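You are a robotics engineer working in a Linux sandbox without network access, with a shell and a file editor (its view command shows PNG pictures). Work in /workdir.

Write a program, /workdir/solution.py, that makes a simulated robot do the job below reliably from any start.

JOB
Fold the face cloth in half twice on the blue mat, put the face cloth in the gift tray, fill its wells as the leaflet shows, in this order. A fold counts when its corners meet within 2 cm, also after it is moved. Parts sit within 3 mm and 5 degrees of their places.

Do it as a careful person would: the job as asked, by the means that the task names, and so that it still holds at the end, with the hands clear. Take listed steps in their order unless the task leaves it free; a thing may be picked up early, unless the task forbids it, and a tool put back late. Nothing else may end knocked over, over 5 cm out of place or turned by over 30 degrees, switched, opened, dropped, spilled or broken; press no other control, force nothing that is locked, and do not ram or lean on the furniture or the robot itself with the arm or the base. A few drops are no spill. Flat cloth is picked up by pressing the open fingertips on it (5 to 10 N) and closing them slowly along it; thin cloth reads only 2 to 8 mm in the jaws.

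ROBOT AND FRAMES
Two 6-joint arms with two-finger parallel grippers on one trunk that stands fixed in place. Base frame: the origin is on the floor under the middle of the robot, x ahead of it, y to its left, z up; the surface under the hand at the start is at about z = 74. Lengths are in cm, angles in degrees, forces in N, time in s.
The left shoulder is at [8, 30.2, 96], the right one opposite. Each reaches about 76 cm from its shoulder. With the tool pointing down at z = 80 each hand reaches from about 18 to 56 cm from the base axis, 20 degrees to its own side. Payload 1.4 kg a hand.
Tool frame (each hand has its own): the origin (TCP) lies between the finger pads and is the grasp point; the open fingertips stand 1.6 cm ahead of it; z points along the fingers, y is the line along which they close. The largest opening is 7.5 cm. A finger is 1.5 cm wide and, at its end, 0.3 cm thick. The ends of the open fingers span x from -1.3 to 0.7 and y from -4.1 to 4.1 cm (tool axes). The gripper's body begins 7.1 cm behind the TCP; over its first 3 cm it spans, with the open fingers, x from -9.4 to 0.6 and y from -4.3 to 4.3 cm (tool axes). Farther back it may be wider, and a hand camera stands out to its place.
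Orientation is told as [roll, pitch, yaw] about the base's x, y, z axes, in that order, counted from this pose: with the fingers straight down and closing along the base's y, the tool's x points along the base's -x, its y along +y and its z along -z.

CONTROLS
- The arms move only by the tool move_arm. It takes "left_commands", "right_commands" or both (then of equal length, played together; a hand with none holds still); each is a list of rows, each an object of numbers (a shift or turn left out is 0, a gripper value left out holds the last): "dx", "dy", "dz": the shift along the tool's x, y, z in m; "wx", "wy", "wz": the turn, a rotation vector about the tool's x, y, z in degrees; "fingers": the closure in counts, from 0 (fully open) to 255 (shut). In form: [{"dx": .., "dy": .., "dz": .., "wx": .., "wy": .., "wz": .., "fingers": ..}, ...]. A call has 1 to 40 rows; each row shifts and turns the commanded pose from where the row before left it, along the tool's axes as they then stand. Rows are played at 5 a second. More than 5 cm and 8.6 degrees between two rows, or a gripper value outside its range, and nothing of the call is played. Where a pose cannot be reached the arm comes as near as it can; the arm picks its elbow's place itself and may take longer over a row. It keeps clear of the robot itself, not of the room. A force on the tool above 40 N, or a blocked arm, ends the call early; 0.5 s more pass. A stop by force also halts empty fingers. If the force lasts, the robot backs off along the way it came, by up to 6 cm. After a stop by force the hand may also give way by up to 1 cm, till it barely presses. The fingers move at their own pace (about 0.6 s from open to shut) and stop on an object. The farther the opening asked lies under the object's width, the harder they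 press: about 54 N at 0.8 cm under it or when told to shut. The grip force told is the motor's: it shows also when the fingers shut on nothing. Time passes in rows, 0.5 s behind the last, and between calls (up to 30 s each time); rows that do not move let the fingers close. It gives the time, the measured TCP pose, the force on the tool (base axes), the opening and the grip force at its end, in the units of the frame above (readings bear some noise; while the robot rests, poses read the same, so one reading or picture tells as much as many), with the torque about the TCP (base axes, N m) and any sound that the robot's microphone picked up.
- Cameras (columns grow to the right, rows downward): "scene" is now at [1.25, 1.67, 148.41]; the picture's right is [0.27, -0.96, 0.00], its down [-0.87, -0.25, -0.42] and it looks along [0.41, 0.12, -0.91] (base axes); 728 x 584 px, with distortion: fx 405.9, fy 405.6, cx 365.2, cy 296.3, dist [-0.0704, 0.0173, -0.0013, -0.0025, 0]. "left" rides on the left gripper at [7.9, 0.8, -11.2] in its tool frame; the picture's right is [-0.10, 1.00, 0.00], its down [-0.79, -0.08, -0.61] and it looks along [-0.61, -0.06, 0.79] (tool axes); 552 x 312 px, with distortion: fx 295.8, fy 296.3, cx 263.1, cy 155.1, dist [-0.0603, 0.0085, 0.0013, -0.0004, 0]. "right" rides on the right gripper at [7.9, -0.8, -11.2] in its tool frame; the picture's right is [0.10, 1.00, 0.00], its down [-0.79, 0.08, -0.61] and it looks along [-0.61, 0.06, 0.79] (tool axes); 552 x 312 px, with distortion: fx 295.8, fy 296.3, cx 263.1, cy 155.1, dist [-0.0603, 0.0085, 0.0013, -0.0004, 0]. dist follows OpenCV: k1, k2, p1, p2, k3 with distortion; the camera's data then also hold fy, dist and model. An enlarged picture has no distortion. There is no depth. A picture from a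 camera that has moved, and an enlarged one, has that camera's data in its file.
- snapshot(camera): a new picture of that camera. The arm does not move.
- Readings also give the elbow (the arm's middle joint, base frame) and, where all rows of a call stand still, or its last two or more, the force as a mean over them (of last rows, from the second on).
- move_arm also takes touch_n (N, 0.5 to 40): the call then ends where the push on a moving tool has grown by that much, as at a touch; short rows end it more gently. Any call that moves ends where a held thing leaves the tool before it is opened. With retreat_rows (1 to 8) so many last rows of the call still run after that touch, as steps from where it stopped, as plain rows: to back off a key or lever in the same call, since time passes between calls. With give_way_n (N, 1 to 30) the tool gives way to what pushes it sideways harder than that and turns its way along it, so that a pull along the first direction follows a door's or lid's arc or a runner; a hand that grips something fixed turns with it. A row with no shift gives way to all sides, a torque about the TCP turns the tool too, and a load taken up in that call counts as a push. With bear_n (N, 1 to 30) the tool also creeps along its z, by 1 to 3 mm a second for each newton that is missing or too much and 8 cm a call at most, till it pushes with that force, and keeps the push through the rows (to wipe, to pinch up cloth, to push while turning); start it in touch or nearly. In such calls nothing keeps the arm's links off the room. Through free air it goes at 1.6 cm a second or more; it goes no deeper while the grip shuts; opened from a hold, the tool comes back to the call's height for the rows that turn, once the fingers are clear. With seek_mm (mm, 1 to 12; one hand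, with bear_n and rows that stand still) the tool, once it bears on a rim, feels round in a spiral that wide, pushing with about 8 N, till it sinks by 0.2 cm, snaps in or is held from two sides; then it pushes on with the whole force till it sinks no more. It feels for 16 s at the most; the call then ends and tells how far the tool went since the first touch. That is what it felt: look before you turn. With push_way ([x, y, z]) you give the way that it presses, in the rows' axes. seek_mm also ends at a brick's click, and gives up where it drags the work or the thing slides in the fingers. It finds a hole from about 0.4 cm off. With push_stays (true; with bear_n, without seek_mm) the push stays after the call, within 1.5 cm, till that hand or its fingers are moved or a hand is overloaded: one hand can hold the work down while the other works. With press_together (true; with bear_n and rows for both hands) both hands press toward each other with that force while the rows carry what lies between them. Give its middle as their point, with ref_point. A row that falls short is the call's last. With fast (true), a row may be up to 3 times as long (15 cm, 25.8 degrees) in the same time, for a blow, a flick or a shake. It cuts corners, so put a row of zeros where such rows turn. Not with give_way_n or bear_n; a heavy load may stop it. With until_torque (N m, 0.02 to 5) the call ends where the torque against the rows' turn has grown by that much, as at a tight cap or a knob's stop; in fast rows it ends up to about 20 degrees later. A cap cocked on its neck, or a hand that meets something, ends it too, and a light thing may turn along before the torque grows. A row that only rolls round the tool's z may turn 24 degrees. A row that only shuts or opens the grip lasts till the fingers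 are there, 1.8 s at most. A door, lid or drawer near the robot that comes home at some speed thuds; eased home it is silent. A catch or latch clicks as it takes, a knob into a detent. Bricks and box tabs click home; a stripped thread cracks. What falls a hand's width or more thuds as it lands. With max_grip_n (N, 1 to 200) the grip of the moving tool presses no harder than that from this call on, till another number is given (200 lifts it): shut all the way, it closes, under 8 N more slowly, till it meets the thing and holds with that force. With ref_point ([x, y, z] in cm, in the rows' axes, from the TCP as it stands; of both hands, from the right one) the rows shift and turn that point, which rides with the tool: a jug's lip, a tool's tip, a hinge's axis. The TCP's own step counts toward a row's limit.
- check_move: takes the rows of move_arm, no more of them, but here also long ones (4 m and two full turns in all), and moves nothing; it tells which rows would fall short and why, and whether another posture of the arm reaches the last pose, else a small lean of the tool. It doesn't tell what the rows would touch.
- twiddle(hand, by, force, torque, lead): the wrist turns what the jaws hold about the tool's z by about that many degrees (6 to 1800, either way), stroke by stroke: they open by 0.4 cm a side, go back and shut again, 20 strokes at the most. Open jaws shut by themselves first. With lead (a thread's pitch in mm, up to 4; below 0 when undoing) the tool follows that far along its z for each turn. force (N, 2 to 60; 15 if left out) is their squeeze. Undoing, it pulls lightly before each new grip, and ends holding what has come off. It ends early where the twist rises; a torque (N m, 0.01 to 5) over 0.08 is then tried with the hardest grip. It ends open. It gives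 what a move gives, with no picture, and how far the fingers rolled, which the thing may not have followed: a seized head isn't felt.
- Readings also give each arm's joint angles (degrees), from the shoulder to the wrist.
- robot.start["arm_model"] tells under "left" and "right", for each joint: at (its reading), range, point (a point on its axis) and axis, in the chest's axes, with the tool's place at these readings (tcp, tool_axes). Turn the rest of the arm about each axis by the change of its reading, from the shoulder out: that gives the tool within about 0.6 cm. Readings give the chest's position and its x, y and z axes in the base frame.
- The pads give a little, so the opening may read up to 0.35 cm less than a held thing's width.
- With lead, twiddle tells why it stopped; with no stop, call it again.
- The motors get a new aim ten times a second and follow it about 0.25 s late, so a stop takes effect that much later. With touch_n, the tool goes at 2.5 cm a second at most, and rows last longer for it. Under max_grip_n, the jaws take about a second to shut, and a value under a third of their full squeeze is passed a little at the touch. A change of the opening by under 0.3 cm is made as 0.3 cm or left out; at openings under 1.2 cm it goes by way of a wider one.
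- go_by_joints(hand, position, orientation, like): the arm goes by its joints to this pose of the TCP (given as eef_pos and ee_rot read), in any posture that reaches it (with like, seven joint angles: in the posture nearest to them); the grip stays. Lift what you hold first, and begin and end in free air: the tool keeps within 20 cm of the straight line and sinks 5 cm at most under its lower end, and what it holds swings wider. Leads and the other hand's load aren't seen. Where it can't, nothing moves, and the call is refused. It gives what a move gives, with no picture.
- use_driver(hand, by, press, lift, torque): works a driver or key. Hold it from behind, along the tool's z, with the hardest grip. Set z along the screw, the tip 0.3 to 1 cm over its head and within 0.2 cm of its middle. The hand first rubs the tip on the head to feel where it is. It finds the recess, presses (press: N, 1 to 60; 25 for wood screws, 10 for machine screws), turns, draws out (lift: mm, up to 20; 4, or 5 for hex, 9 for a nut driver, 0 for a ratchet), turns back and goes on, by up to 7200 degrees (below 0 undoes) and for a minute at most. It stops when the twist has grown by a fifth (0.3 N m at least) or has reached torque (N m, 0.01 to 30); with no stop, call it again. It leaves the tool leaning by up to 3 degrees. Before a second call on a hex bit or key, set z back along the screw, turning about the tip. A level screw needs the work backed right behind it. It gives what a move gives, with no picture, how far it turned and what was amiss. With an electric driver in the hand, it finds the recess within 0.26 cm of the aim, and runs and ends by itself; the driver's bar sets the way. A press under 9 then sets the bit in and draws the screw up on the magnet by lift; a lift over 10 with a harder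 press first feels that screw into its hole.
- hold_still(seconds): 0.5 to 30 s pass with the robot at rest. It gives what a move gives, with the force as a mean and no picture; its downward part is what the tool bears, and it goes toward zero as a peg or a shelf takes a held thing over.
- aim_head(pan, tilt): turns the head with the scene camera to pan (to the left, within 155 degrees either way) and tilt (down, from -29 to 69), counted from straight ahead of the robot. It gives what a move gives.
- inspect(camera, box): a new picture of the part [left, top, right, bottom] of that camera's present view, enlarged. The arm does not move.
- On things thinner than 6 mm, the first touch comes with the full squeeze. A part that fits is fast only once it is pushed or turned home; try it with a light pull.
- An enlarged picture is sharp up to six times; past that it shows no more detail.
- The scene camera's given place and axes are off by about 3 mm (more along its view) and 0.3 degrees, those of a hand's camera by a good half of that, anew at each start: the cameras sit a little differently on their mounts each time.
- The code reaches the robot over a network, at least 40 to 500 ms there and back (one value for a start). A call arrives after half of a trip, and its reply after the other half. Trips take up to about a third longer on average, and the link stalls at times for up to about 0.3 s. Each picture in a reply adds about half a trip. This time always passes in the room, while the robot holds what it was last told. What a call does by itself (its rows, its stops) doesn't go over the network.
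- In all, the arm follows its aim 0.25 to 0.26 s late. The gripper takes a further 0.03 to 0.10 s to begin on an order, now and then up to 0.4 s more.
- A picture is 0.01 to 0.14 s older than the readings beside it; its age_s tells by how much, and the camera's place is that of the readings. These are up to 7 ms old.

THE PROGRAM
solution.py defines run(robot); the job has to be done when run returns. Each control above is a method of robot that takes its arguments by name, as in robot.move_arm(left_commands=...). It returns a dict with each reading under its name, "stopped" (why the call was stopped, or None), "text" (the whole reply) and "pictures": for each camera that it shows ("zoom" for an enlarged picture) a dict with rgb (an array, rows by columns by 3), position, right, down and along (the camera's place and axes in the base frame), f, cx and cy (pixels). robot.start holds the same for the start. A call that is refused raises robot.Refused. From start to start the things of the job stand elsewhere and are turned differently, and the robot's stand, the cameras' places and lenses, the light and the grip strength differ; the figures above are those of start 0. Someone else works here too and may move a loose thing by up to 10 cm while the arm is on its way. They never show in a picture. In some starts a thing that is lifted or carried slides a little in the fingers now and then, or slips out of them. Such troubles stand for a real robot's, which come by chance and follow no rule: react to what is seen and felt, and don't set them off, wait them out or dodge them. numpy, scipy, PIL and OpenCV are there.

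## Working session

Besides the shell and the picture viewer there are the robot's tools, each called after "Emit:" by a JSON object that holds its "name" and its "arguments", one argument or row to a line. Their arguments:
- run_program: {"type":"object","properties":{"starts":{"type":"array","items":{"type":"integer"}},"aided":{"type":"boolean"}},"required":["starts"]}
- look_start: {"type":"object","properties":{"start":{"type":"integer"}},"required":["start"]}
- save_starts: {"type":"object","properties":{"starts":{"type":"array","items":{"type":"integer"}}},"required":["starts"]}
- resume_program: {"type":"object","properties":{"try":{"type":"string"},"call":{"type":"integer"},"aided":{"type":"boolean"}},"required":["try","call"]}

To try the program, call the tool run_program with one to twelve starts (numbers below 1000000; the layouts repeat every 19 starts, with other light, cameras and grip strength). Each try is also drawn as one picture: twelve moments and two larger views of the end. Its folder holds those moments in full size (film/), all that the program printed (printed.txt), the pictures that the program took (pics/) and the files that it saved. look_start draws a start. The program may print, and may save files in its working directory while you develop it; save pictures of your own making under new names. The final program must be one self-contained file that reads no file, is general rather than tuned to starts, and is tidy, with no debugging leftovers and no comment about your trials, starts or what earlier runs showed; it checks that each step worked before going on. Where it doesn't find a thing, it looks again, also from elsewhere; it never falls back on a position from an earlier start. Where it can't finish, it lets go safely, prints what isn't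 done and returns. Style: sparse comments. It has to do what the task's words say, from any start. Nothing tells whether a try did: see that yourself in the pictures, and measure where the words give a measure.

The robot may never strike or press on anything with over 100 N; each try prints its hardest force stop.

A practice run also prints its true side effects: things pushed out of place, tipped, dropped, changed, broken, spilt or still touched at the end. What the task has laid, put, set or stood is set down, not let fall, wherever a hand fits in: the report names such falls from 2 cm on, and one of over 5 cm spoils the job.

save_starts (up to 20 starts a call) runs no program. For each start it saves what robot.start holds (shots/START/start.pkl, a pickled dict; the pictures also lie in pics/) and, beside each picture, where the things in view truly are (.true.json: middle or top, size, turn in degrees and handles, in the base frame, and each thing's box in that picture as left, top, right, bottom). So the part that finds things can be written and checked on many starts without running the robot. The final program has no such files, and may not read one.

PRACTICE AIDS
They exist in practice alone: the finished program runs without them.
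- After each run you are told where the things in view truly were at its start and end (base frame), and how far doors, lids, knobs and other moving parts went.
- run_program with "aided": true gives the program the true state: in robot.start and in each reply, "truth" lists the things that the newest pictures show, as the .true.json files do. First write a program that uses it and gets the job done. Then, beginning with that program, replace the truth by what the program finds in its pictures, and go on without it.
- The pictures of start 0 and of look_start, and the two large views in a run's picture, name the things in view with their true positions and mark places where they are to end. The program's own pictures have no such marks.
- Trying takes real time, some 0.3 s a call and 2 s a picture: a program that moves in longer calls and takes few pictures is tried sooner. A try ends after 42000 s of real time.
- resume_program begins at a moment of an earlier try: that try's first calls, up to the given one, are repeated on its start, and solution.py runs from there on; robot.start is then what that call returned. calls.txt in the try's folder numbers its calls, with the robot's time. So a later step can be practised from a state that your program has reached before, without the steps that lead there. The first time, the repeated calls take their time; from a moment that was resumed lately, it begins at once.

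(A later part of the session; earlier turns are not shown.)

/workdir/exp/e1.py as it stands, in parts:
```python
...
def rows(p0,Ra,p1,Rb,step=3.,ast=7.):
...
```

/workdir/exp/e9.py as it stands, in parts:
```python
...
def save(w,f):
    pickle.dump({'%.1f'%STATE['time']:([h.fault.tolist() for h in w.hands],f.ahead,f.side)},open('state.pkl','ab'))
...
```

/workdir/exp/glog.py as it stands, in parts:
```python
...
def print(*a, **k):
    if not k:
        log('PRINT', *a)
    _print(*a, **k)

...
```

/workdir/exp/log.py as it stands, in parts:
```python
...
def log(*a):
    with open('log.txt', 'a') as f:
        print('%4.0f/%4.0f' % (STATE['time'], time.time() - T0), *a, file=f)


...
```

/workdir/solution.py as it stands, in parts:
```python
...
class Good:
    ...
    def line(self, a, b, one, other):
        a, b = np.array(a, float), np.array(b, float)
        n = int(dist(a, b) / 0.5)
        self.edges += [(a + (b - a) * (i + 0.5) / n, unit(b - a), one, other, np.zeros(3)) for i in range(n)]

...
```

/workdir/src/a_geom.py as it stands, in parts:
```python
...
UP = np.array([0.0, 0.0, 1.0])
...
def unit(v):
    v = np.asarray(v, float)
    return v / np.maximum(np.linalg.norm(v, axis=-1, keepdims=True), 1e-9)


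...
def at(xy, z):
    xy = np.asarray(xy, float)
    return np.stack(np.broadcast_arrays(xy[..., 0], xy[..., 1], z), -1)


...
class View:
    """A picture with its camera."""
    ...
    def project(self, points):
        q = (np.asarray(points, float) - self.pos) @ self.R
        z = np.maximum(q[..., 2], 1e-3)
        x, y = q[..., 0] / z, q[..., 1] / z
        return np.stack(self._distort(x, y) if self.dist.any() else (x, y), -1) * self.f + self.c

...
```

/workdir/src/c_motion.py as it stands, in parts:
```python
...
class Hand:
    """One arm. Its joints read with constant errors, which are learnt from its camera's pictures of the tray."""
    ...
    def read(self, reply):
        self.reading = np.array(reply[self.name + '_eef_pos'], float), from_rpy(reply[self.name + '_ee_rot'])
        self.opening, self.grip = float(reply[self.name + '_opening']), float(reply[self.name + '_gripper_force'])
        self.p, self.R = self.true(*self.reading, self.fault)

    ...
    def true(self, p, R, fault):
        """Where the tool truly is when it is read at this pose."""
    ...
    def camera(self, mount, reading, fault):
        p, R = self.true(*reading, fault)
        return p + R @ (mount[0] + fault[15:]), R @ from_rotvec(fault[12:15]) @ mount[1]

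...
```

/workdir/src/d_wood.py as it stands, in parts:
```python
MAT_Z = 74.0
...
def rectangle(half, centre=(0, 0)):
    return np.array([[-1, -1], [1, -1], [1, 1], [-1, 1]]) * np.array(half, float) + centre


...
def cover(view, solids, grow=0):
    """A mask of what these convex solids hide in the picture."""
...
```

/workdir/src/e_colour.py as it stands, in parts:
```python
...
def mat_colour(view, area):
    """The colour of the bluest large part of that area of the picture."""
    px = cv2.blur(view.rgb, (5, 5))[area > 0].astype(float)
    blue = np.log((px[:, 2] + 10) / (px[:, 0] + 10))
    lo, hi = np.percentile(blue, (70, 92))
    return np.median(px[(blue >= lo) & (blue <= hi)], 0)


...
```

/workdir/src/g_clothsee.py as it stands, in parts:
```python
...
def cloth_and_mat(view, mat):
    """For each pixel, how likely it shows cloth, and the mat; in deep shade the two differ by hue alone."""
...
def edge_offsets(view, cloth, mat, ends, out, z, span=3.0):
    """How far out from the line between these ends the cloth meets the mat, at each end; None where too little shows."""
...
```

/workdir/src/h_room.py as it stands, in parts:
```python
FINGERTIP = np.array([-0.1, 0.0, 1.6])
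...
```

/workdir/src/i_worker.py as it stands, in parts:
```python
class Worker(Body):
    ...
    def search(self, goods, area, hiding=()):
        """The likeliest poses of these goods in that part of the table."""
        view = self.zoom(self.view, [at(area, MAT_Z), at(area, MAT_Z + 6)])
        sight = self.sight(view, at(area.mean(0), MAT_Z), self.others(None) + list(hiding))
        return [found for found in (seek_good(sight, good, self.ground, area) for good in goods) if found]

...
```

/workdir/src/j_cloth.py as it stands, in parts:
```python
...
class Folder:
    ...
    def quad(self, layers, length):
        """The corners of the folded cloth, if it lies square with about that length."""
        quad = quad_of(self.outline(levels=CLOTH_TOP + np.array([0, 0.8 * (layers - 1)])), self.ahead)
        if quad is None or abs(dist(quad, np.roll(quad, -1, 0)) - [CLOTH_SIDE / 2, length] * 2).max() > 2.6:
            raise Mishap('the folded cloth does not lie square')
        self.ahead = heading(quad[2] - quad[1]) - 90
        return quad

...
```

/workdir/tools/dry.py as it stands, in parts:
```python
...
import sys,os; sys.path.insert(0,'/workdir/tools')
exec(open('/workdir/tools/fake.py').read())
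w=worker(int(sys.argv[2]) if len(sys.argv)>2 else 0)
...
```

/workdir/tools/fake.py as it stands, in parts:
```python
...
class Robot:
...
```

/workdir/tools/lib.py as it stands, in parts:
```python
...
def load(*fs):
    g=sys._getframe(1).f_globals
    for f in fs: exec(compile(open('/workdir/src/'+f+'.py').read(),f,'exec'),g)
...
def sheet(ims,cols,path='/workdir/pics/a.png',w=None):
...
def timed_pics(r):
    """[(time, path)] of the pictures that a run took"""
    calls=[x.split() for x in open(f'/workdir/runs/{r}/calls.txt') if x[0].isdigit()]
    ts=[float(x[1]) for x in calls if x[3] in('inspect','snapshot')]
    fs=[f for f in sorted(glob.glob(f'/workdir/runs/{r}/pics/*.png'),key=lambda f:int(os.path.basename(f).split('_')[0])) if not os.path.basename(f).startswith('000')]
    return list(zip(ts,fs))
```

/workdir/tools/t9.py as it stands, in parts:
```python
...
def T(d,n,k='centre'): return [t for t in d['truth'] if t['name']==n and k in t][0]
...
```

```bash
cd /workdir && cat tools/t53.py tools/t54.py tools/t52.py; cat exp/log.py exp/full.py exp/e13.py; cat tools/full.sh; cat tools/lib.py
```

```text
"""hand pictures taken at the n-th 'sighted' before a log mark"""
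exec(open('/workdir/tools/t9.py').read().split("if __name__")[0])
ims=[]
for r in sys.argv[3:]:
    L=open(f'runs/{r}/log.txt').read().split('\n');j=[k for k,l in enumerate(L) if sys.argv[1] in l][0]
    t=float([l for l in L[:j] if 'sighted' in l][int(sys.argv[2])].split('/')[0])
    f=min((x for x in timed_pics(r) if 'left' in x[1] or 'right' in x[1]),key=lambda x:abs(x[0]-t))[1]
    im=np.array(Image.open(f).convert('RGB'))[:,60:470].copy();cv2.putText(im,r[9:],(5,20),0,.7,(255,0,0),2);ims.append(im)
sheet(ims,4,w=375)
"""spine position (from the quad after fold 2) against the landing of the top corners"""
exec(open('/workdir/tools/t52.py').read().split('for run in')[0])
for run in sys.argv[1:]:
    L=open(f'{run}/log.txt').read().split('\n')
    try: i=[k for k,l in enumerate(L) if '== fold_once' in l][0];j=[k for k,l in enumerate(L) if '== fold_twice' in l][0];q=N([l for l in L[j:] if '< quad' in l][0])
    except IndexError: continue
    k=max(k for k in range(i) if '< laid_corners' in L[k]);seen=N(L[k]);true=C(L[k-2])[[1,0],:2];off=(seen-true).mean(0)
    k=max(k for k in range(i,j) if 'max_grip' in L[k])
    c=C(L[k-2])[[1,2,3,0]];e=(c[0]-c[3])[:2];e/=np.linalg.norm(e);M=np.array([[-e[1],e[0]],e]);end=C(L[j])[[1,2,3,0],:2];T=lambda p:(p-end[0])@M.T
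    q=T(q-off);end=T(end)
    print(run[7:],'spine near %.1f far %.1f'%(q[3,1],q[2,1]),'open near %.1f far %.1f'%(q[0,1],q[1,1]),'c2',end[1],'c3',end[2],'c0',end[3],'pred %.1f'%(2*(q[3,1]+13.1)))
"""fold 2, stage by stage, in the frame of the standing corner 1 (true frame; hand shifted by the scene offset)"""
import sys,re,ast,numpy as np
np.set_printoptions(precision=1,suppress=True,linewidth=200)
C=lambda l:(lambda m:np.array(ast.literal_eval(m.group(0))) if m else None)(re.search(r'\[\[[-\d.,\[\]]+\]\]',l))
N=lambda l:np.array([[float(x) for x in p.split()] for p in re.findall(r'\[([-\d. ]+)\]',l)])
H=lambda l:np.array([float(x) for x in re.search(r' [lr]\[([-\d. ]+)\] e',l)[1].split()])
for run in sys.argv[1:]:
    L=open(f'{run}/log.txt').read().split('\n')
    try: i=[k for k,l in enumerate(L) if '== fold_once' in l][0];j=[k for k,l in enumerate(L) if '== fold_twice' in l][0]
    except IndexError: continue
    side=int(re.search(r't7\d\.\d (-?1) ',L[i]).group(1));order=[1,2,3,0] if side>0 else [0,3,2,1]
    k=max(k for k in range(i) if '< laid_corners' in L[k]);seen=N(L[k]);true=C(L[k-2])[[1,0],:2];off=np.r_[(seen-true).mean(0),0]
    k=max(k for k in range(i,j) if 'max_grip' in L[k])
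    c=C(L[k-2])[order];e=(c[0]-c[3])[:2];e/=np.linalg.norm(e);M=np.array([np.array([-e[1],e[0],0])*side,[*e,0],[0,0,1]]);o=np.r_[c[0,:2],74]
    T=lambda p:(np.array(p)-o)@M.T
    S=lambda l:T(H(l)-off-[0,0,1.6]);K=lambda l:T(C(l)[order])
    k2=min(k for k in range(k,j) if ' o4.' in L[k]);c=T(c);f=lambda v:'('+' '.join('%.1f'%x for x in v).replace('0.','.')+')'
    op=re.search(r' o([\d.]+) ',L[k])[1];end=K(L[j]);held=K(L[k2-1]);top=re.search(r't(7\d\.\d)',L[j])[1]
    print(run[7:].replace('_',' '),side,L[k].split('[')[0][-1],'m%.1f a%.1f z%.1f'%(S(L[k-1])[1]+2.35-c[3,1],S(L[k-1])[0],S(L[k-1])[2]),'d',f((c[2]-c[3])[:2]),op,'sh%.1f'%K(L[k])[0,1],'pin0',f(K(L[k])[3]-S(L[k])),'pin3',f(K(L[k])[2]-S(L[k])),
      'rel',f(S(L[k2-1])-held[0]*[1,1,0]),'h0',f(held[3]-S(L[k2-1])),'END 0',f((end[3]-end[0])[:2]),'3',f((end[2]-end[0])[:2]),top)


import pickle, time, traceback
np.set_printoptions(precision=1, suppress=True, linewidth=200)
TRAYS = {0: [43.5, -9.1], 1: [34.8, -13.6], 2: [33.3, 1.6], 3: [38.1, -16.0], 4: [35.0, -18.1], 5: [38.8, -7.8], 6: [37.2, -21.2], 7: [36.2, -16.1], 8: [38.7, -21.5], 9: [35.4, -2.5], 10: [47.1, -3.0], 11: [32.5, -17.3], 12: [42.7, 0.9], 13: [35.2, -19.8], 14: [35.6, -18.7], 15: [36.8, -6.4], 16: [33.3, -14.8], 17: [33.2, -5.3], 18: [35.6, -12.1]}
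ARM_MODEL = {'left': {'at': [-7.2, 15.17, 0.0, 92.04, 72.65, 90.25, -7.48], 'range': [[-148.0, 173.0], [-88.0, 118.0], [0.0, 0.0], [2.0, 175.0], [-88.0, 88.0], [2.0, 178.0], [-118.0, 118.0]], 'point': [[6.0, 30.0, -4.09], [7.98, 30.25, 0.0], [7.98, 30.25, 0.0], [14.84, 31.11, 25.48], [39.82, 34.27, 23.96], [43.76, 34.77, 16.57], [39.85, 34.29, 13.03]], 'axis': [[0.0, 0.0, -1.0], [-0.1253, 0.9921, 0.0], [0.0, 0.0, 0.0], [-0.1253, 0.9921, 0.0], [-0.1253, 0.9921, 0.0], [0.9921, 0.1253, 0.0025], [-0.0019, -0.0046, 1.0]], 'slides': [False, False, False, False, False, False, False], 'tcp': [35.47, 34.37, -0.08], 'tool_axes': [[-1.0, 0.0049, -0.0019], [0.0049, 1.0, 0.0046], [0.0019, 0.0046, -1.0]]}, 'right': {'at': [49.86, 28.6, 0.0, 73.27, 77.72, 89.64, 49.62], 'range': [[-148.0, 173.0], [-88.0, 118.0], [0.0, 0.0], [2.0, 175.0], [-88.0, 88.0], [2.0, 178.0], [-118.0, 118.0]], 'point': [[6.0, -30.0, -4.09], [7.29, -28.47, 0.0], [7.29, -28.47, 0.0], [15.43, -18.81, 23.18], [31.68, 0.46, 24.01], [34.27, 3.52, 16.64], [31.72, 0.54, 13.08]], 'axis': [[0.0, 0.0, 1.0], [-0.7645, 0.6446, 0.0], [0.0, 0.0, 0.0], [-0.7645, 0.6446, 0.0], [-0.7645, 0.6446, 0.0], [-0.6446, -0.7645, -0.0072], [-0.0001, 0.0096, -1.0]], 'slides': [False, False, False, False, False, False, False], 'tcp': [27.32, 0.64, -0.01], 'tool_axes': [[-1.0, -0.0042, 0.0001], [-0.0042, 0.9999, 0.0096], [-0.0001, 0.0096, -1.0]]}}
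T0, STATE, LOG = time.time(), {'time': 0, 'truth': {}}, []


def log(*a):
    with open('log.txt', 'a') as f:
        print('%4.0f/%4.0f' % (STATE['time'], time.time() - T0), *a, file=f)


def remember(reply):
    STATE['time'], STATE['reply'] = reply.get('time', STATE['time']), reply
    for t in reply.get('truth', []):
        if 'centre' in t:
            STATE['truth'][t['name']] = dict(t, time=STATE['time'])


def cloth():
    t = STATE['truth'].get('face cloth')
    return '' if not t else str(t['own_corners']).replace(', ', ',') + ' o%.2f t%.1f' % (t['lies_open'], t['top_z']) + ' (old)' * (t['time'] < STATE['time'] - 1)


def mismatch():
    t = STATE['truth'].get('face cloth')
    if not t:
        return ''
    c = np.array(t['own_corners'])[:, :2]
    return ' '.join('%d%d:%.1f' % (i, j, dist(c[i], c[j])) for i, j in ((0, 3), (1, 2), (0, 1), (2, 3), (0, 2), (1, 3)) if dist(c[i], c[j]) < 12)


_note, _play = Body.note, Body.play


def note(self, reply):
    remember(reply)
    return _note(self, reply)


def play(self, rows, may_stop=False, **options):
    try:
        return _play(self, rows, may_stop, **options)
    finally:
        r = STATE['reply']
        log('  ', '%dr' % max(map(len, rows.values())), *(k for k in options if k != 'push_way'), r['stopped'] or '',
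            *('%s%s e%s Fz%.0f o%.2f' % (h.name[0], h.p, (10 * (h.p - h.aim[0])).round().astype(int), r[h.name + '_force'][2], h.opening) for h in rows),
            cloth() if STATE.get('cloth') else '')
        if r['stopped'] or any('out of reach' in k for k in r):
            log('TEXT', r['text'].replace('\n', ' | ')[:900])


Body.note, Body.play = note, play


def traced(cls, *names):
    for name in names:
        def wrapper(self, *a, _f=getattr(cls, name), _n=name, **k):
            log('>', _n)
            out = _f(self, *a, **k)
            if out is not None:
                log('<', _n, str(out).replace('\n', '')[:200])
            return out
        setattr(cls, name, wrapper)


def layout(robot):
    remember(robot.start)
    robot.start.setdefault('arm_model', ARM_MODEL)
    t = STATE['truth'].get('gift tray')
    return min(TRAYS, key=lambda n: dist(TRAYS[n], t['centre'][:2])) if t else -1


def rel(ahead):
    c = np.array(STATE['truth']['face cloth']['own_corners'])[:, :2]
    M = np.array([way(ahead), way(ahead + 90)])[:, :2]
    pairs = [(i, j) for i in range(4) for j in range(i) if dist(c[i], c[j]) < 12]
    return ' '.join('%d-%d(%.1f %.1f)' % (i, j, *(M @ (c[i] - c[j]))) for i, j in pairs if i + j != 2 and i + j != 4) + ' max %.1f' % max([dist(c[i], c[j]) for i, j in pairs] or [99])

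traced(Folder, 'pinch', 'plan_drag', 'laid_corners', 'quad', 'corner_leads', 'unmoved', 'plan_spread', 'back_off')
traced(Worker, 'tray_moved')
traced(Packer, 'try_well', 'back_off')
_fw = fit_wooden


def fit_wooden(view, thing, reaches, hidden=None):
    out = _fw(view, thing, reaches, hidden)
    if reaches[0] == 10:
        log('    wood', type(thing).__name__, thing.pose, '%.2f' % out)
    return out


def dump(w, f):
    pickle.dump({'%.1f' % STATE['time']: ([h.fault.tolist() for h in w.hands], f.ahead, f.side)}, open('state.pkl', 'ab'))


def after(cls, name, then):
    def wrapper(self, *a, _f=getattr(cls, name), **k):
        STATE['good'] = a[0].name if name == 'pack' else STATE.get('good')
        out = _f(self, *a, **k)
        then(self, *a)
        return out
    setattr(cls, name, wrapper)


def cloth_step(name):
    def then(f):
        f.worker.snap()
        dump(f.worker, f)
        if 'face cloth' in STATE['truth']:
            log('==', name, cloth(), f.side, rel(f.ahead))
    after(Folder, name, then)


for _n in ('fold_once', 'fold_twice', 'to_tray'):
    cloth_step(_n)
after(Packer, 'pack', lambda k, g: log('==', g.name, true_good(g.name)))
after(Worker, 'get_ready', lambda w: (log('== ready', *[(len(h.looks), h.fault[:6]) for h in w.hands], *['%s %.2f' % (n, f.score) for n, f in w.found.items()]), STATE.update(cloth=1)))
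_sighted = Folder.sighted


def sighted(self, hold, height):
    out = _sighted(self, hold, height)
    log('    sighted', hold.hand.name, 'none' if out is hold else '%.2f' % ((out.edge - hold.edge) @ -way(hold.inward)), hold.edge, '%.0f' % hold.inward, 'lean', hold.lean)
    return out


Folder.sighted = sighted
_bear = Packer.bear


def bear(self, hand, force, rows, **k):
    g = hand.load.good
    if force == 5 and NAMES[g.name] in STATE['truth']:
        t, tr = STATE['truth'][NAMES[g.name]], STATE['truth']['gift tray']
        off = np.array(t['centre']) - tr['centre'] - turn(UP, tr['yaw'] + 90) @ at(TRUE_WELL[g.name], 0)
        log('    AIM', g.name, hand.name, 'lean', hand.load.lean, 'w', hand.load.width, (10 * off @ turn(UP, heading(-hand.R[:, 0]))).round()[:2])
    return _bear(self, hand, force, rows, **k)


Packer.bear = bear
_run = run


def run(robot):
    log('layout', layout(robot))
    try:
        _run(robot)
    except Exception as e:
        log(traceback.format_exc())
        print(repr(e))
    robot.aim_head(pan=0, tilt=58)
    t = STATE['truth'].get('gift tray')
    if t:
        w = Body(robot)
        w.zoom(w.snap(), np.array(t['centre']) + grid((-17, 17), (-17, 17), [0]))
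        log('== end', *[n + ' ' + true_good(n).split('WELL')[-1] for n in NAMES], _cloth(), rel(0))

Folder.SKEW = 0.95


def corners_now(f):
    return np.array(STATE['truth']['face cloth']['own_corners'], float)


def frame_off(w):
    return at(w.tray.pose[:2] - np.array(STATE['truth']['gift tray']['centre'][:2]), 0)


def nudge(f, point, shift, height, floor=MAT_Z, tag=''):
    w = f.worker
    run = np.linalg.norm(shift[:2])
    holds = [Hold(hand, 1, lean, point, yaw, floor) for hand in w.hands for lean in (0, 15, 30) for yaw in f.ahead + 90 * np.arange(4)]
    hold = max(holds, key=lambda h: min(h.ease(f.room, [(0, height, 0, 0), (0, height + 4, 0, 0)])[0], 1.2) - abs(h.lean) / 60
               - np.linalg.norm(to_rotvec(h.hand.R.T @ h.pose((0, 0, 0))[1])) / 400 + 0.5 * (not w.parked(h.hand)))
    hand = hold.hand
    for other in w.hands:
        if other is not hand and not w.parked(other):
            w.park(other)
    p, R = hold.pose((0, height, 0, 0))
    before = corners_now(f)
    if hand.width:
        w.jaws([hand], 0)
    if dist(hand.p, p) > 18 or np.linalg.norm(to_rotvec(hand.R.T @ R)) > 30:
        w.travel(hand, p + UP * 4.5, R)
    else:
        w.go(hand, p + UP * 4.5, R)
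    w.settle([hand], 0.2, 1)
    w.go(hand, p, R, step=1.5)
    w.settle([hand], 0.15, 1)
    down, start, fz = corners_now(f), hand.p.copy(), STATE['reply'][hand.name + '_force'][2]
    w.go(hand, p + shift, step=0.5)
    w.settle([hand], 0.15, 1)
    dragged, moved = corners_now(f), hand.p - start
    hand.resync()
    w.go(hand, hand.p + UP * 4.5, step=1.5)
    M = np.array([way(f.ahead), way(f.ahead + 90)])[:, :2]
    show = lambda d: ' '.join('%d(%4.1f %4.1f)' % (i, *(M @ d[i, :2])) for i in (1, 2, 3, 0))
    log('NUDGE', tag, 'h%.1f F%.0f' % (start[2] - 1.6 - floor, fz), 'v(%4.1f %4.1f)' % tuple(M @ moved[:2]), show(corners_now(f) - before), '| held', show(dragged - down), '|', rel(f.ahead))


def _run(robot):
    w = Worker(robot)
    f = Folder(w)
    n = layout(robot)
    k = {0: 0, 1: 1, 3: 2, 6: 0, 7: 1, 8: 2}.get(n, 1)
    w.get_ready()
    persist(f.step, f.back_off, lambda: f.done == 1, 3)
    w.survey()
    f.quad(2, CLOTH_SIDE)
    A, L, off = way(f.ahead), way(f.ahead + 90), frame_off(w)
    goal = {-1: A * (0.6 * f.side) - L * f.side * 1.1, 1: A * (-0.6 * f.side) - L * f.side * 1.1}
    for i in range(4):
        c = corners_now(f)
        errs = {-1: goal[-1] - at(c[2] - c[1], 0), 1: goal[1] - at(c[3] - c[0], 0)}
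        end = max(errs, key=lambda e: np.linalg.norm(errs[e]))
        if np.linalg.norm(errs[end]) < 0.25:
            break
        nudge(f, c[2 if end < 0 else 3] + off + 3 * A - end * 3 * L, errs[end] + 0.15 * unit(errs[end]), (0.3, 0.5, 0.7)[k], tag='one%+d' % end)
    w.park()
    persist(f.step, f.back_off, lambda: f.done == 2, 3)
    w.survey()
    q = f.quad(4, CLOTH_SIDE / 2)
    A, O, height = way(f.ahead), -f.side * way(f.ahead + 90), (0.9, 1.4, 1.9)[k]
    base = at(q[0 if f.side > 0 else 3], MAT_Z)
    P = {'near': base + 3.5 * A - 4 * O, 'far': base + 10 * A - 4 * O, 'mid': base + 6.5 * A - 7 * O}
    for name, v in (('near', O), ('near', -O), ('near', A), ('near', -A), ('far', O), ('far', -O), ('mid', -O), ('mid', O), ('mid', -A), ('mid', A)):
        nudge(f, P[name] - 0.5 * v, 1.2 * v, height, tag=name)
    w.park()
    persist(f.step, f.back_off, lambda: f.done == 3, 3)
    A, O = way(f.ahead), -f.side * way(f.ahead + 90)
    for i in range(3):
        c = corners_now(f)
        top, low = (0, 1) if f.side > 0 else (1, 0)
        err = at(c[low] - c[top], 0) + 0.6 * A
        if np.linalg.norm(err) > 0.3:
            nudge(f, c[top] + off + 3.5 * A - 3.5 * O, err + 0.15 * unit(err), height, MAT_Z + Tray.FLOOR, 'tray')
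    w.park()


def unpinch(self, hold):
    w, openings = self.worker, np.linspace(1.2, 6.6, 7)
    self.ahead = hold.inward
    self.carry([hold], self.STACK_DROP[:2])
    w.settle([hold.hand], 0.2, 1)
    self.carry([hold], [self.UNPINCH.stage(1.2, 1.1)])
    self.slide(hold, [self.UNPINCH.stage(a, 1.1) for a in openings], openings)
    log('OPENED', rel(self.ahead))
    hold.hand.resync()
    w.go(hold.hand, hold.hand.p + way(hold.inward) * 1.0, step=0.5)
    log('DRAGGED', rel(self.ahead))
    self.carry([hold.moved(hold.edge + way(hold.inward), hold.inward, hold.edge[2])], self.STACK_DROP[-1:])
    w.park(hold.hand)


Folder.unpinch = unpinch
_to_tray = Folder.to_tray


def to_tray(self):
    log('BEFORE', rel(self.ahead))
    _to_tray(self)


Folder.to_tray = to_tray
#!/bin/bash
# whole program + logging -> solution.py
cd /workdir; cat src/*.py exp/log.py exp/glog.py exp/full.py "$@" > solution.py; python3 -m py_compile solution.py && wc -l solution.py; python3 -m pyflakes solution.py 2>/dev/null | head
import json,pickle,glob,os,sys
from PIL import Image
def load(*fs):
    g=sys._getframe(1).f_globals
    for f in fs: exec(compile(open('/workdir/src/'+f+'.py').read(),f,'exec'),g)
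def pic(path):
    import numpy as np
    d=json.load(open(path.replace('.png','.json'))); d['rgb']=np.array(Image.open(path).convert('RGB')); return d
def sheet(ims,cols,path='/workdir/pics/a.png',w=None):
    import numpy as np
    ims=[Image.fromarray(np.asarray(i)) if not isinstance(i,Image.Image) else i for i in ims]
    if w: ims=[i.resize((w,int(i.height*w/i.width)),Image.LANCZOS) for i in ims]
    W=max(i.width for i in ims);rows=[ims[k:k+cols] for k in range(0,len(ims),cols)]
    H=[max(i.height for i in r) for r in rows]
    S=Image.new('RGB',(W*min(cols,len(ims)),sum(H)))
    for j,r in enumerate(rows):
        for k,i in enumerate(r): S.paste(i,(W*k,sum(H[:j])))
    S.save(path)
def asview(d,V):
    v=V.__new__(V); v.__dict__.update(d); return v
def timed_pics(r):
    """[(time, path)] of the pictures that a run took"""
    calls=[x.split() for x in open(f'/workdir/runs/{r}/calls.txt') if x[0].isdigit()]
    ts=[float(x[1]) for x in calls if x[3] in('inspect','snapshot')]
    fs=[f for f in sorted(glob.glob(f'/workdir/runs/{r}/pics/*.png'),key=lambda f:int(os.path.basename(f).split('_')[0])) if not os.path.basename(f).startswith('000')]
    return list(zip(ts,fs))
```

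```bash
cd /workdir && ls -d runs/029* runs/030* runs/028* | tr '\n' ' '; python3 tools/t52.py data/r029_* data/r030_*; python3 tools/t54.py data/r029_* data/r030_*; python3 tools/t53.py '== fold_twice' -1 $(ls runs | grep -E '^0(29|30)_.*[0-9]$')
```

```text
runs/028_start69 runs/028_start70 runs/028_start71 runs/028_start72 runs/028_start73 runs/028_start74 runs/028_start75 runs/028_start76 runs/028_start77 runs/028_start78 runs/028_start79 runs/028_start80 runs/029_start88 runs/029_start89 runs/029_start90 runs/029_start91 runs/029_start97 runs/029_start99 runs/030_start114 runs/030_start115 runs/030_start117 runs/030_start120 runs/030_start121 runs/030_start122 29 88 1 l m3.0 a3.6 z0.3 d (-.8 1.4) 0.77 sh0.0 pin0 (-2.5 -1.4 -.1) pin3 (-4.2 -.9 2.0) rel (4.0 -2.3 3.1) h0 (-1.9 -1.3 2.2) END 0 (1.4 -1.4) 3 (-.1 .8) 78.5
29 89 1 l m3.6 a1.9 z0.0 d (-2.2 .9) 0.63 sh0.0 pin0 (-1.6 .1 1.0) pin3 (-2.8 -1.8 1.0) rel (3.2 -3.0 2.8) h0 (-1.5 -.1 .6) END 0 (2.2 -.9) 3 (.1 1.4) 79.2
29 90 1 l m3.5 a3.3 z-0.1 d (-1.0 1.4) 0.70 sh-0.1 pin0 (-2.3 -1.4 .6) pin3 (-3.4 1.0 3.5) rel (3.8 -2.4 2.9) h0 (-2.5 -1.7 .7) END 0 (.9 .2) 3 (-.1 1.3) 77.3
29 91 1 l m3.5 a3.5 z0.0 d (-.7 1.4) 0.76 sh-0.1 pin0 (-2.2 -2.5 .1) pin3 (-3.5 -1.2 2.9) rel (3.6 -2.2 2.9) h0 (-2.6 -2.7 1.0) END 0 (-.1 -.0) 3 (-.6 1.0) 76.8
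29 97 1 l m3.5 a3.7 z0.0 d (-.7 1.2) 0.76 sh0.0 pin0 (-2.8 -2.1 1.0) pin3 (-3.7 -1.0 3.0) rel (3.9 -2.1 2.9) h0 (-2.9 -2.4 1.5) END 0 (.3 .2) 3 (-.6 1.2) 77.2
29 99 1 l m3.6 a3.5 z0.0 d (-1.1 1.5) 0.76 sh0.0 pin0 (-2.0 -.3 2.7) pin3 (-3.6 .6 3.5) rel (4.1 -2.7 2.9) h0 (-2.6 -.4 2.2) END 0 (-.4 -1.6) 3 (-.8 -.6) 77.1
30 114 1 l m3.4 a3.5 z0.1 d (-.8 1.1) 1.01 sh-0.1 pin0 (-2.4 .4 2.5) pin3 (-3.3 .8 3.7) rel (4.2 -2.7 3.0) h0 (-3.1 -.2 1.4) END 0 (.3 -1.9) 3 (-.3 -.1) 77.9
30 115 1 l m3.4 a2.8 z0.0 d (-1.0 1.2) 0.76 sh-0.1 pin0 (-2.2 -1.2 .5) pin3 (-2.9 .6 3.5) rel (3.7 -3.1 3.2) h0 (-2.6 -1.3 .5) END 0 (1.1 -.6) 3 (.4 1.0) 77.2
30 117 1 l m3.2 a2.3 z-0.2 d (-1.3 1.1) 0.61 sh-0.2 pin0 (-1.9 -.0 1.5) pin3 (-2.8 .3 2.8) rel (3.0 -2.4 3.1) h0 (-1.5 -.3 1.2) END 0 (2.1 .4) 3 (1.3 2.2) 79.5
30 120 1 l m3.4 a3.3 z0.2 d (-.6 .7) 0.77 sh0.0 pin0 (-2.4 -2.0 1.1) pin3 (-3.3 -.4 3.4) rel (3.8 -2.9 3.2) h0 (-2.6 -2.1 1.7) END 0 (.3 -.3) 3 (-.3 .8) 77.1
30 121 1 l m3.1 a3.1 z-0.2 d (-.6 .7) 0.74 sh0.0 pin0 (-2.4 -1.1 .6) pin3 (-2.7 -1.3 2.3) rel (3.3 -3.2 3.1) h0 (-2.7 -1.2 .6) END 0 (.1 -.5) 3 (-.2 .9) 76.9
30 122 1 r m3.8 a3.3 z1.1 d (-.5 .8) 0.83 sh-0.3 pin0 (-3.3 -1.4 -.2) pin3 (-3.2 -1.7 1.2) rel (4.1 -2.4 3.0) h0 (-3.4 -2.0 .3) END 0 (.4 -.2) 3 (.1 1.4) 77.3
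29_88 spine near -13.2 far -12.9 open near 1.7 far 0.7 c2 [1.8 1.5] c3 [-0.1  0.8] c0 [ 1.4 -1.4] pred -0.2
29_89 spine near -13.4 far -14.2 open near 1.1 far -0.5 c2 [0.4 0.7] c3 [0.1 1.4] c0 [ 2.2 -0.9] pred -0.6
29_90 spine near -13.1 far -13.2 open near 1.2 far 0.3 c2 [0.4 1.1] c3 [-0.1  1.3] c0 [0.9 0.2] pred 0.1
29_91 spine near -12.9 far -12.8 open near 1.5 far 0.7 c2 [0.4 1.2] c3 [-0.6  1. ] c0 [-0.1 -0. ] pred 0.3
29_97 spine near -12.7 far -12.6 open near 1.4 far 0.7 c2 [0.4 1.3] c3 [-0.6  1.2] c0 [0.3 0.2] pred 0.7
29_99 spine near -13.8 far -13.5 open near 1.1 far 0.1 c2 [0.1 0.9] c3 [-0.8 -0.6] c0 [-0.4 -1.6] pred -1.3
30_114 spine near -13.8 far -13.7 open near 1.0 far -0.2 c2 [0.6 1. ] c3 [-0.3 -0.1] c0 [ 0.3 -1.9] pred -1.5
30_115 spine near -13.3 far -13.7 open near 1.0 far -0.5 c2 [0.3 0.8] c3 [0.4 1. ] c0 [ 1.1 -0.6] pred -0.5
30_117 spine near -12.6 far -13.4 open near 2.0 far 0.0 c2 [0.4 1.2] c3 [1.3 2.2] c0 [2.1 0.4] pred 0.9
30_120 spine near -13.4 far -13.3 open near 1.0 far 0.1 c2 [0.2 0.9] c3 [-0.3  0.8] c0 [ 0.3 -0.3] pred -0.5
30_121 spine near -13.4 far -13.2 open near 0.8 far -0.1 c2 [0.1 0.8] c3 [-0.2  0.9] c0 [ 0.1 -0.5] pred -0.6
30_122 spine near -13.0 far -12.8 open near 1.7 far 0.6 c2 [ 0.  -0.1] c3 [0.1 1.4] c0 [ 0.4 -0.2] pred 0.1
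```

View /workdir/pics/a.png

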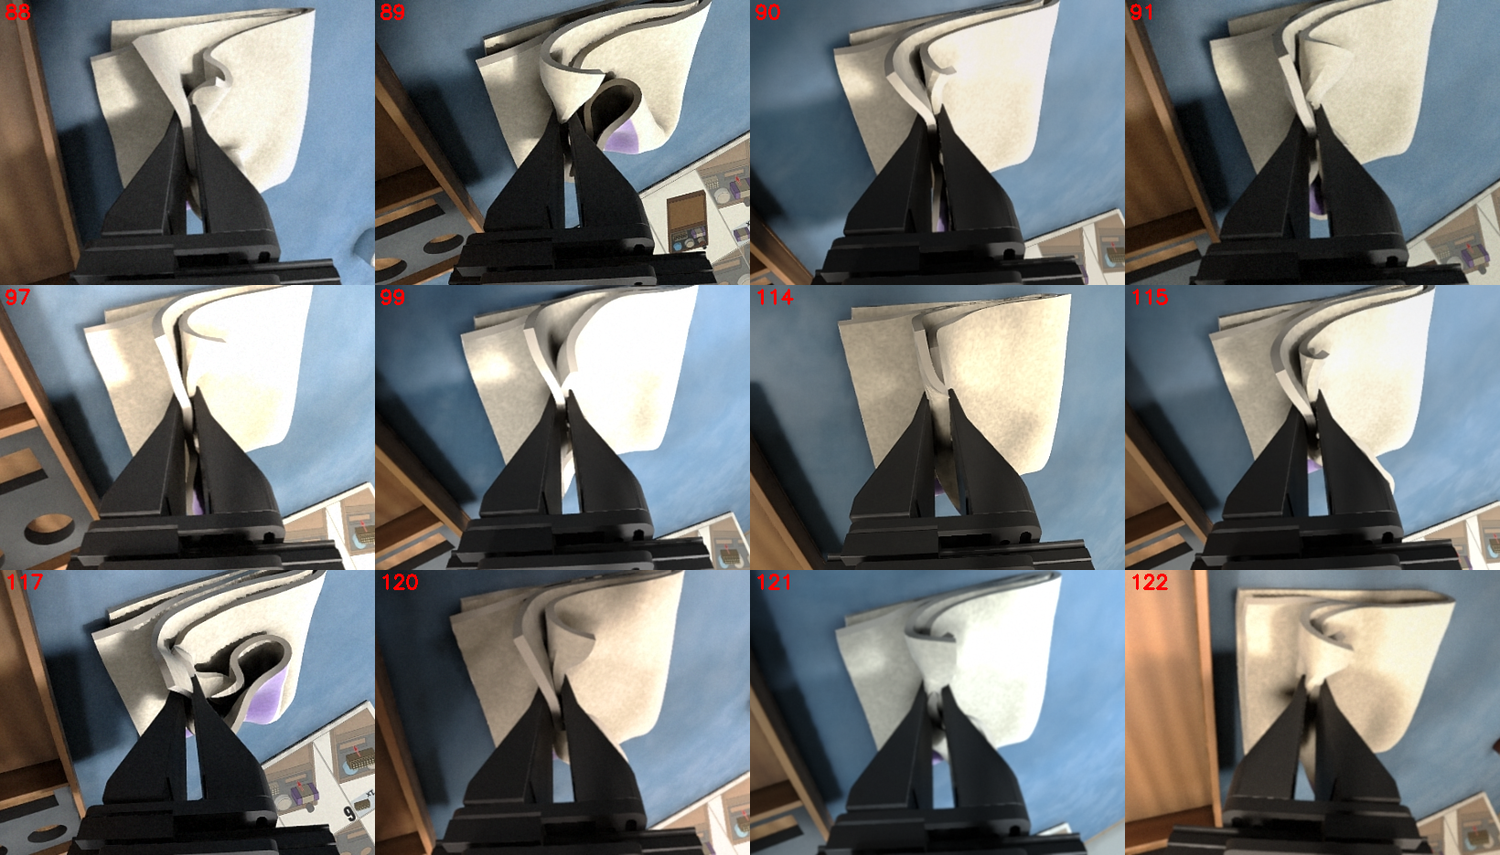

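```bash
cd /workdir && sed -n 1,30p tools/t9.py; cat tools/fake.py; cat tools/t47.py | head -40; grep -n "sighted\|< quad" data/r030_120/log.txt | cut -c1-220; ls data/r030_120 | head; ls runs/030_start120 | head -20
```

```text
import sys,time; sys.path.insert(0,'tools')
from lib import *
load('a_geom','d_wood','e_colour','f_goods'); np.set_printoptions(precision=1,suppress=True,linewidth=200)
def T(d,n,k='centre'): return [t for t in d['truth'] if t['name']==n and k in t][0]
NAMES=dict(tin='balm tin',fizzer='bath fizzer',bottle='bath oil bottle',brush='nail brush',soap='lilac soap')
def draw(im,v,f,col=(255,0,0)):
    g=f.good;eye=(v.pos-f.p)@f.R;a,b=(((eye-g.points)*n).sum(-1)>0 for n in(g.one,g.other));vis=np.where(g.smooth,a^b,a|b)
    for q in v.project(g.points[vis]@f.R.T+f.p): cv2.circle(im,tuple(np.round(q*8).astype(int)),10,col,-1,cv2.LINE_AA,3)
    for c,w in g.paints.items():
        if c=='tips':
            for q in v.project(g.spots[w]@f.R.T+f.p): cv2.circle(im,tuple(np.round(q*8).astype(int)),12,(0,160,0),-1,cv2.LINE_AA,3)
if __name__=='__main__':
  G=make_goods();ims=[]
  for n in eval(sys.argv[1]):
    d=pickle.load(open(f'data/survey{n}.pkl','rb')); v=asview(d['scene'],View);z=asview(d['goods'],View)
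    mat=mat_colour(v,cover(v,[np.c_[rectangle((18,35),(42,20)),np.full(4,74)]]))
    bd=Board(d['wood'][1]);off=bd.pose[:2]-T(d,'goods board')['centre'][:2]
    S=Sight(z,mat,at(bd.pose,74));t0=time.time();o=[]
    for g in G:
        F=seek_good(S,g,bd,lambda p:(p[:,0]>12)&(p[:,0]<58)&(p[:,1]<82)&(p[:,1]>24));f=F[0];t=T(d,NAMES[g.name])
        other=max([x.score for x in F if dist(x.p,f.p)>2 or x.rest is not f.rest]+[0])
        s1=f.score
        if NAMES[g.name] in d:
            zz=asview(d[NAMES[g.name]],View);S2=Sight(zz,mat,f.p)
            f=settle_fit([S2],g,f.rest,f.x,bd,(.2,.2,3,6,6),(.15,.1,.08,.06,.04,.04,.04))
            im=zz.rgb.copy();draw(im,zz,f);h,w=im.shape[:2];r=int(min(h,w)*.34);ims.append(im[h//2-r:h//2+r,w//2-r:w//2+r])
        o.append('%s %s t%d/%d %.2f(%.2f)>%.2f'%(g.name[:2],str((f.p-t['centre']-at(off,0))*10).replace('.',',')[1:-1].replace('  ',' '),np.degrees(np.arccos(min(1,f.R[2,2]))),t['tilt'],s1,other,f.score))
    print(n,' | '.join(o),'%.0fs'%(time.time()-t0))
  sheet(ims[:20],5,w=290)
"""Offline stand-in: a Worker filled from a saved survey, with no robot behind it."""
import sys; sys.path.insert(0,'/workdir/tools')
exec(open('/workdir/tools/t9.py').read().split("if __name__")[0])
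load('b_kin','c_motion','g_clothsee','h_room','i_worker','j_cloth','k_pack')
class Robot:
    class Refused(Exception): pass
    def __init__(s,n): s.start=pickle.load(open(f'/workdir/shots/{n}/start.pkl','rb'));s.rows=0;s.calls=0
    def aim_head(s,**k): pass
    def move_arm(s,left_commands=None,right_commands=None,**k):
        s.calls+=1;s.rows+=len(left_commands or right_commands);out={'stopped':None}
        for r in (left_commands or [])+(right_commands or []):
            assert np.linalg.norm([r.get(k,0) for k in('dx','dy','dz')])<.05 and np.linalg.norm([r.get(k,0) for k in('wx','wy','wz')])<8.6,r
        for h in s.w.hands: out.update({h.name+'_eef_pos':h.order[0],h.name+'_ee_rot':to_rpy(h.order[1]),h.name+'_gripper_force':20,h.name+'_opening':max(h.width,.4)})
        return out
def worker(n):
    d=pickle.load(open(f'/workdir/data/survey{n}.pkl','rb'));r=Robot(n);w=r.w=Worker(r);w.d=d
    w.snap=lambda h=None:asview(d['scene'],View);w.park();w.find_mat()
    w.note_tray(Tray(d['wood'][0]));w.board=Board(d['wood'][1]);w.room.put('board',[w.board.box()]);w.ground=Ground(w.board,w.tray,False)
    F=pickle.load(open('/workdir/data/found%d.pkl'%n,'rb'))
    for g in w.goods: w.place(Found(g,*F[g.name][:3]))
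    w.zoom=lambda *a:asview(d['face cloth'],View)
    return w
"""true offset of the held good against the expected and the fitted one, at each feel"""
import sys; sys.path.insert(0,'tools')
exec(open('/workdir/tools/t9.py').read().split("if __name__")[0])
np.set_printoptions(precision=1,suppress=True,linewidth=200)
for r in sys.argv[1:]:
    print('---',r)
    for f in sorted(glob.glob(r+'/g*_feel.pkl')):
        d=pickle.load(open(f,'rb')); t=d['truth'][NAMES[d['name']]]; tr=d['truth']['gift tray']
        off=at(d['tray'][:2]-np.array(tr['centre'][:2]),0)
        c=np.array(t['centre'])+off
        print(f[-13:-9],'%-7s'%d['name'],'lean %3.0f'%tilt_of(-d['R']),'before',(10*(d['before'][0]-c)@d['R']).round().astype(int),'seen',(10*(d['seen'][0]-c)@d['R']).round().astype(int),'tilt true',t['tilt'],'before %.0f seen %.0f'%(tilt_of(d['before'][1]),tilt_of(d['seen'][1])))
36:  86/ 240     sighted right -0.07 [42.9  0.5 74. ] 127 lean 20
47: 100/ 323     sighted left -0.22 [46.6 19.2 74. ] -169 lean 20
82: 142/ 783 < quad [[25.7 -5.4] [39.  -5.3] [39.3 22.5] [25.6 22.6]]
119: 189/1162 < quad [[25.7 -5.4] [39.  -5.2] [39.3 22.5] [25.6 22.5]]
127: 199/1189     sighted left 0.50 [29.5 22.5 74. ] -91 lean 0
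138: 216/1370     sighted left none [29.6 -5.4 74. ] -91 lean 0
150: 231/1505 < quad [[25.4 -5.6] [38.6 -5. ] [38.4  8.4] [25.9  8.7]]
238: 328/2247 < quad [[24.7 -8.2] [37.7 -7.8] [37.9  5.6] [25.3  6.3]]
246: 339/2274     sighted right 0.36 [24.9 -4.  74. ] -2 lean 0
log.txt
state.pkl
calls.txt
film
film.png
log.txt
pics
printed.txt
solution.py
state.pkl
```

```bash
cd /workdir && cat >> tools/fake.py <<'EOF'
def states(run):
    out={}
    with open(f'/workdir/runs/{run}/state.pkl','rb') as f:
        while True:
            try: out.update(pickle.load(f))
            except EOFError: return out
def hand_view(run,path):
    """a run's hand picture with its calibrated camera, and the hand"""
    name='left' if 'left' in path else 'right';start=Robot(0).start;h=Hand(name,start);v0=View(start['pictures'][name]);p,R=h.reading
    mount=R.T@(v0.pos-p),R.T@v0.R;v=View(pic(path));R=v.R@mount[1].T;p=v.pos-R@mount[0]
    h.fault=np.array(next(iter(states(run).values()))[0][name=='right']);v.pos,v.R=h.camera(mount,(p,R),h.fault);h.p,h.R=h.true(p,R,h.fault)
    return v,h
def run_mat(run):
    v=View(pic(timed_pics(run)[0][1]));return mat_colour(v,cover(v,[at(rectangle((18,35),(42,20)),MAT_Z)]))
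EOF
cat > tools/t56.py <<'EOF'
"""spine and open end in the hand picture at the fold-2 release, against the landing"""
exec(open('/workdir/tools/fake.py').read())
import re,ast
C=lambda l:(lambda m:np.array(ast.literal_eval(m.group(0))) if m else None)(re.search(r'\[\[[-\d.,\[\]]+\]\]',l))
N=lambda l:np.array([[float(x) for x in p.split()] for p in re.findall(r'\[([-\d. ]+)\]',l)])
ims=[];rows=[]
for r in sys.argv[1:]:
    L=open(f'runs/{r}/log.txt').read().split('\n');j=[k for k,l in enumerate(L) if '== fold_twice' in l][0]
    t=float([l for l in L[:j] if 'sighted' in l][-1].split('/')[0]);quad=N([l for l in L[:j] if '< quad' in l][-1])
    f=min((x for x in timed_pics(r) if 'left' in x[1] or 'right' in x[1]),key=lambda x:abs(x[0]-t))[1]
    v,h=hand_view(r,f);mat=run_mat(r);side=1
    A=unit(at(quad[1]-quad[0],0));out=-side*np.cross(UP,A);near=at(quad[0],MAT_Z)
    def edge(run,out,z,a0,a1,span=2.5):
        ends=near+run+A*[[a0],[a1]]
        beside=cover(v,[np.vstack([ends+out*k for k in(1,4)])])
        sh=cloth_and_mat(v,mat_colour(v,beside) if beside.sum()>100 else mat)
        o=edge_offsets(v,*sh,ends[:,:2],out,MAT_Z+z,span)
        if o is not None:
            q=v.project(at(ends+out*o[:,None],MAT_Z+z)).round().astype(int);cv2.line(im,tuple(q[0]),tuple(q[1]),(255,0,0),1,cv2.LINE_AA)
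        return o
    im=v.rgb.copy()
    s=edge(-14.2*out,-out,1.6,0.5,11);e=edge(0*out,out,1.2,0.5,11)
    c=C(L[j])[:,:2];M=np.array([A[:2],out[:2]]);c=(c-c[1])@M.T
    print(r[9:],'spine',s,'end',e,'| c2',c[2],'c3-c2',c[3]-c[2],'c0',c[0],'hand',(h.p+h.R@FINGERTIP-near)@np.array([A,out,UP]).T)
    cv2.putText(im,r[9:],(65,20),0,.7,(255,0,0),2);ims.append(im[:,60:470])
    if s is not None and e is not None: rows.append(np.r_[s,e,c[2],c[3],c[0]])
np.save('/tmp/rows.npy',rows)
sheet(ims,4,w=375)
EOF
python3 tools/t56.py $(ls runs | grep -E '^0(29|30)_.*[0-9]$')
```

```text
88 spine [1.4 1.1] end [ 0.1 -0.4] | c2 [1.8 1.6] c3-c2 [-1.9 -0.8] c0 [ 1.4 -1.4] hand [ 4.8 -4.3  3.5]
89 spine None end [-0.6 -0.1] | c2 [0.4 0.7] c3-c2 [-0.3  0.7] c0 [ 2.2 -0.8] hand [ 3.7 -4.   3.8]
90 spine [1.  0.3] end [-0.3  0. ] | c2 [0.4 1.1] c3-c2 [-0.5  0.2] c0 [0.9 0.2] hand [ 4.2 -4.3  4. ]
91 spine [1.  0.5] end [-0.1  0.2] | c2 [0.3 1.2] c3-c2 [-1.  -0.3] c0 [-0.1 -0. ] hand [ 4.5 -4.1  4.2]
97 spine [0.8 0.3] end [-0.1 -0.1] | c2 [0.3 1.4] c3-c2 [-1.  -0.2] c0 [0.3 0.2] hand [ 4.4 -4.1  4. ]
99 spine None end [-0.1 -0.1] | c2 [0.1 0.9] c3-c2 [-0.9 -1.5] c0 [-0.3 -1.6] hand [ 4.2 -4.2  4.1]
114 spine None end [-0.3 -0.4] | c2 [0.5 1. ] c3-c2 [-0.8 -1.1] c0 [ 0.4 -1.9] hand [ 4.8 -4.5  3.4]
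115 spine [0.8 0.7] end [-0.3 -0. ] | c2 [0.2 0.8] c3-c2 [0.1 0.2] c0 [ 1.1 -0.5] hand [ 4.3 -4.1  4. ]
117 spine [1.  1.2] end [-0.4  0. ] | c2 [0.3 1.2] c3-c2 [0.8 1.1] c0 [2.1 0.5] hand [ 4.  -4.   3.9]
120 spine [0.9 0.7] end [0.1 0.2] | c2 [0.2 0.9] c3-c2 [-0.5 -0.1] c0 [ 0.3 -0.3] hand [ 4.2 -4.2  3.8]
121 spine [0.8 0.7] end [-0.1  0. ] | c2 [0.  0.8] c3-c2 [-0.2  0.1] c0 [ 0.1 -0.5] hand [ 3.7 -4.2  3.6]
122 spine [0.9 1.4] end None | c2 [ 0.  -0.1] c3-c2 [0.1 1.5] c0 [ 0.4 -0.2] hand [ 4.4 -3.7  3.7]
```

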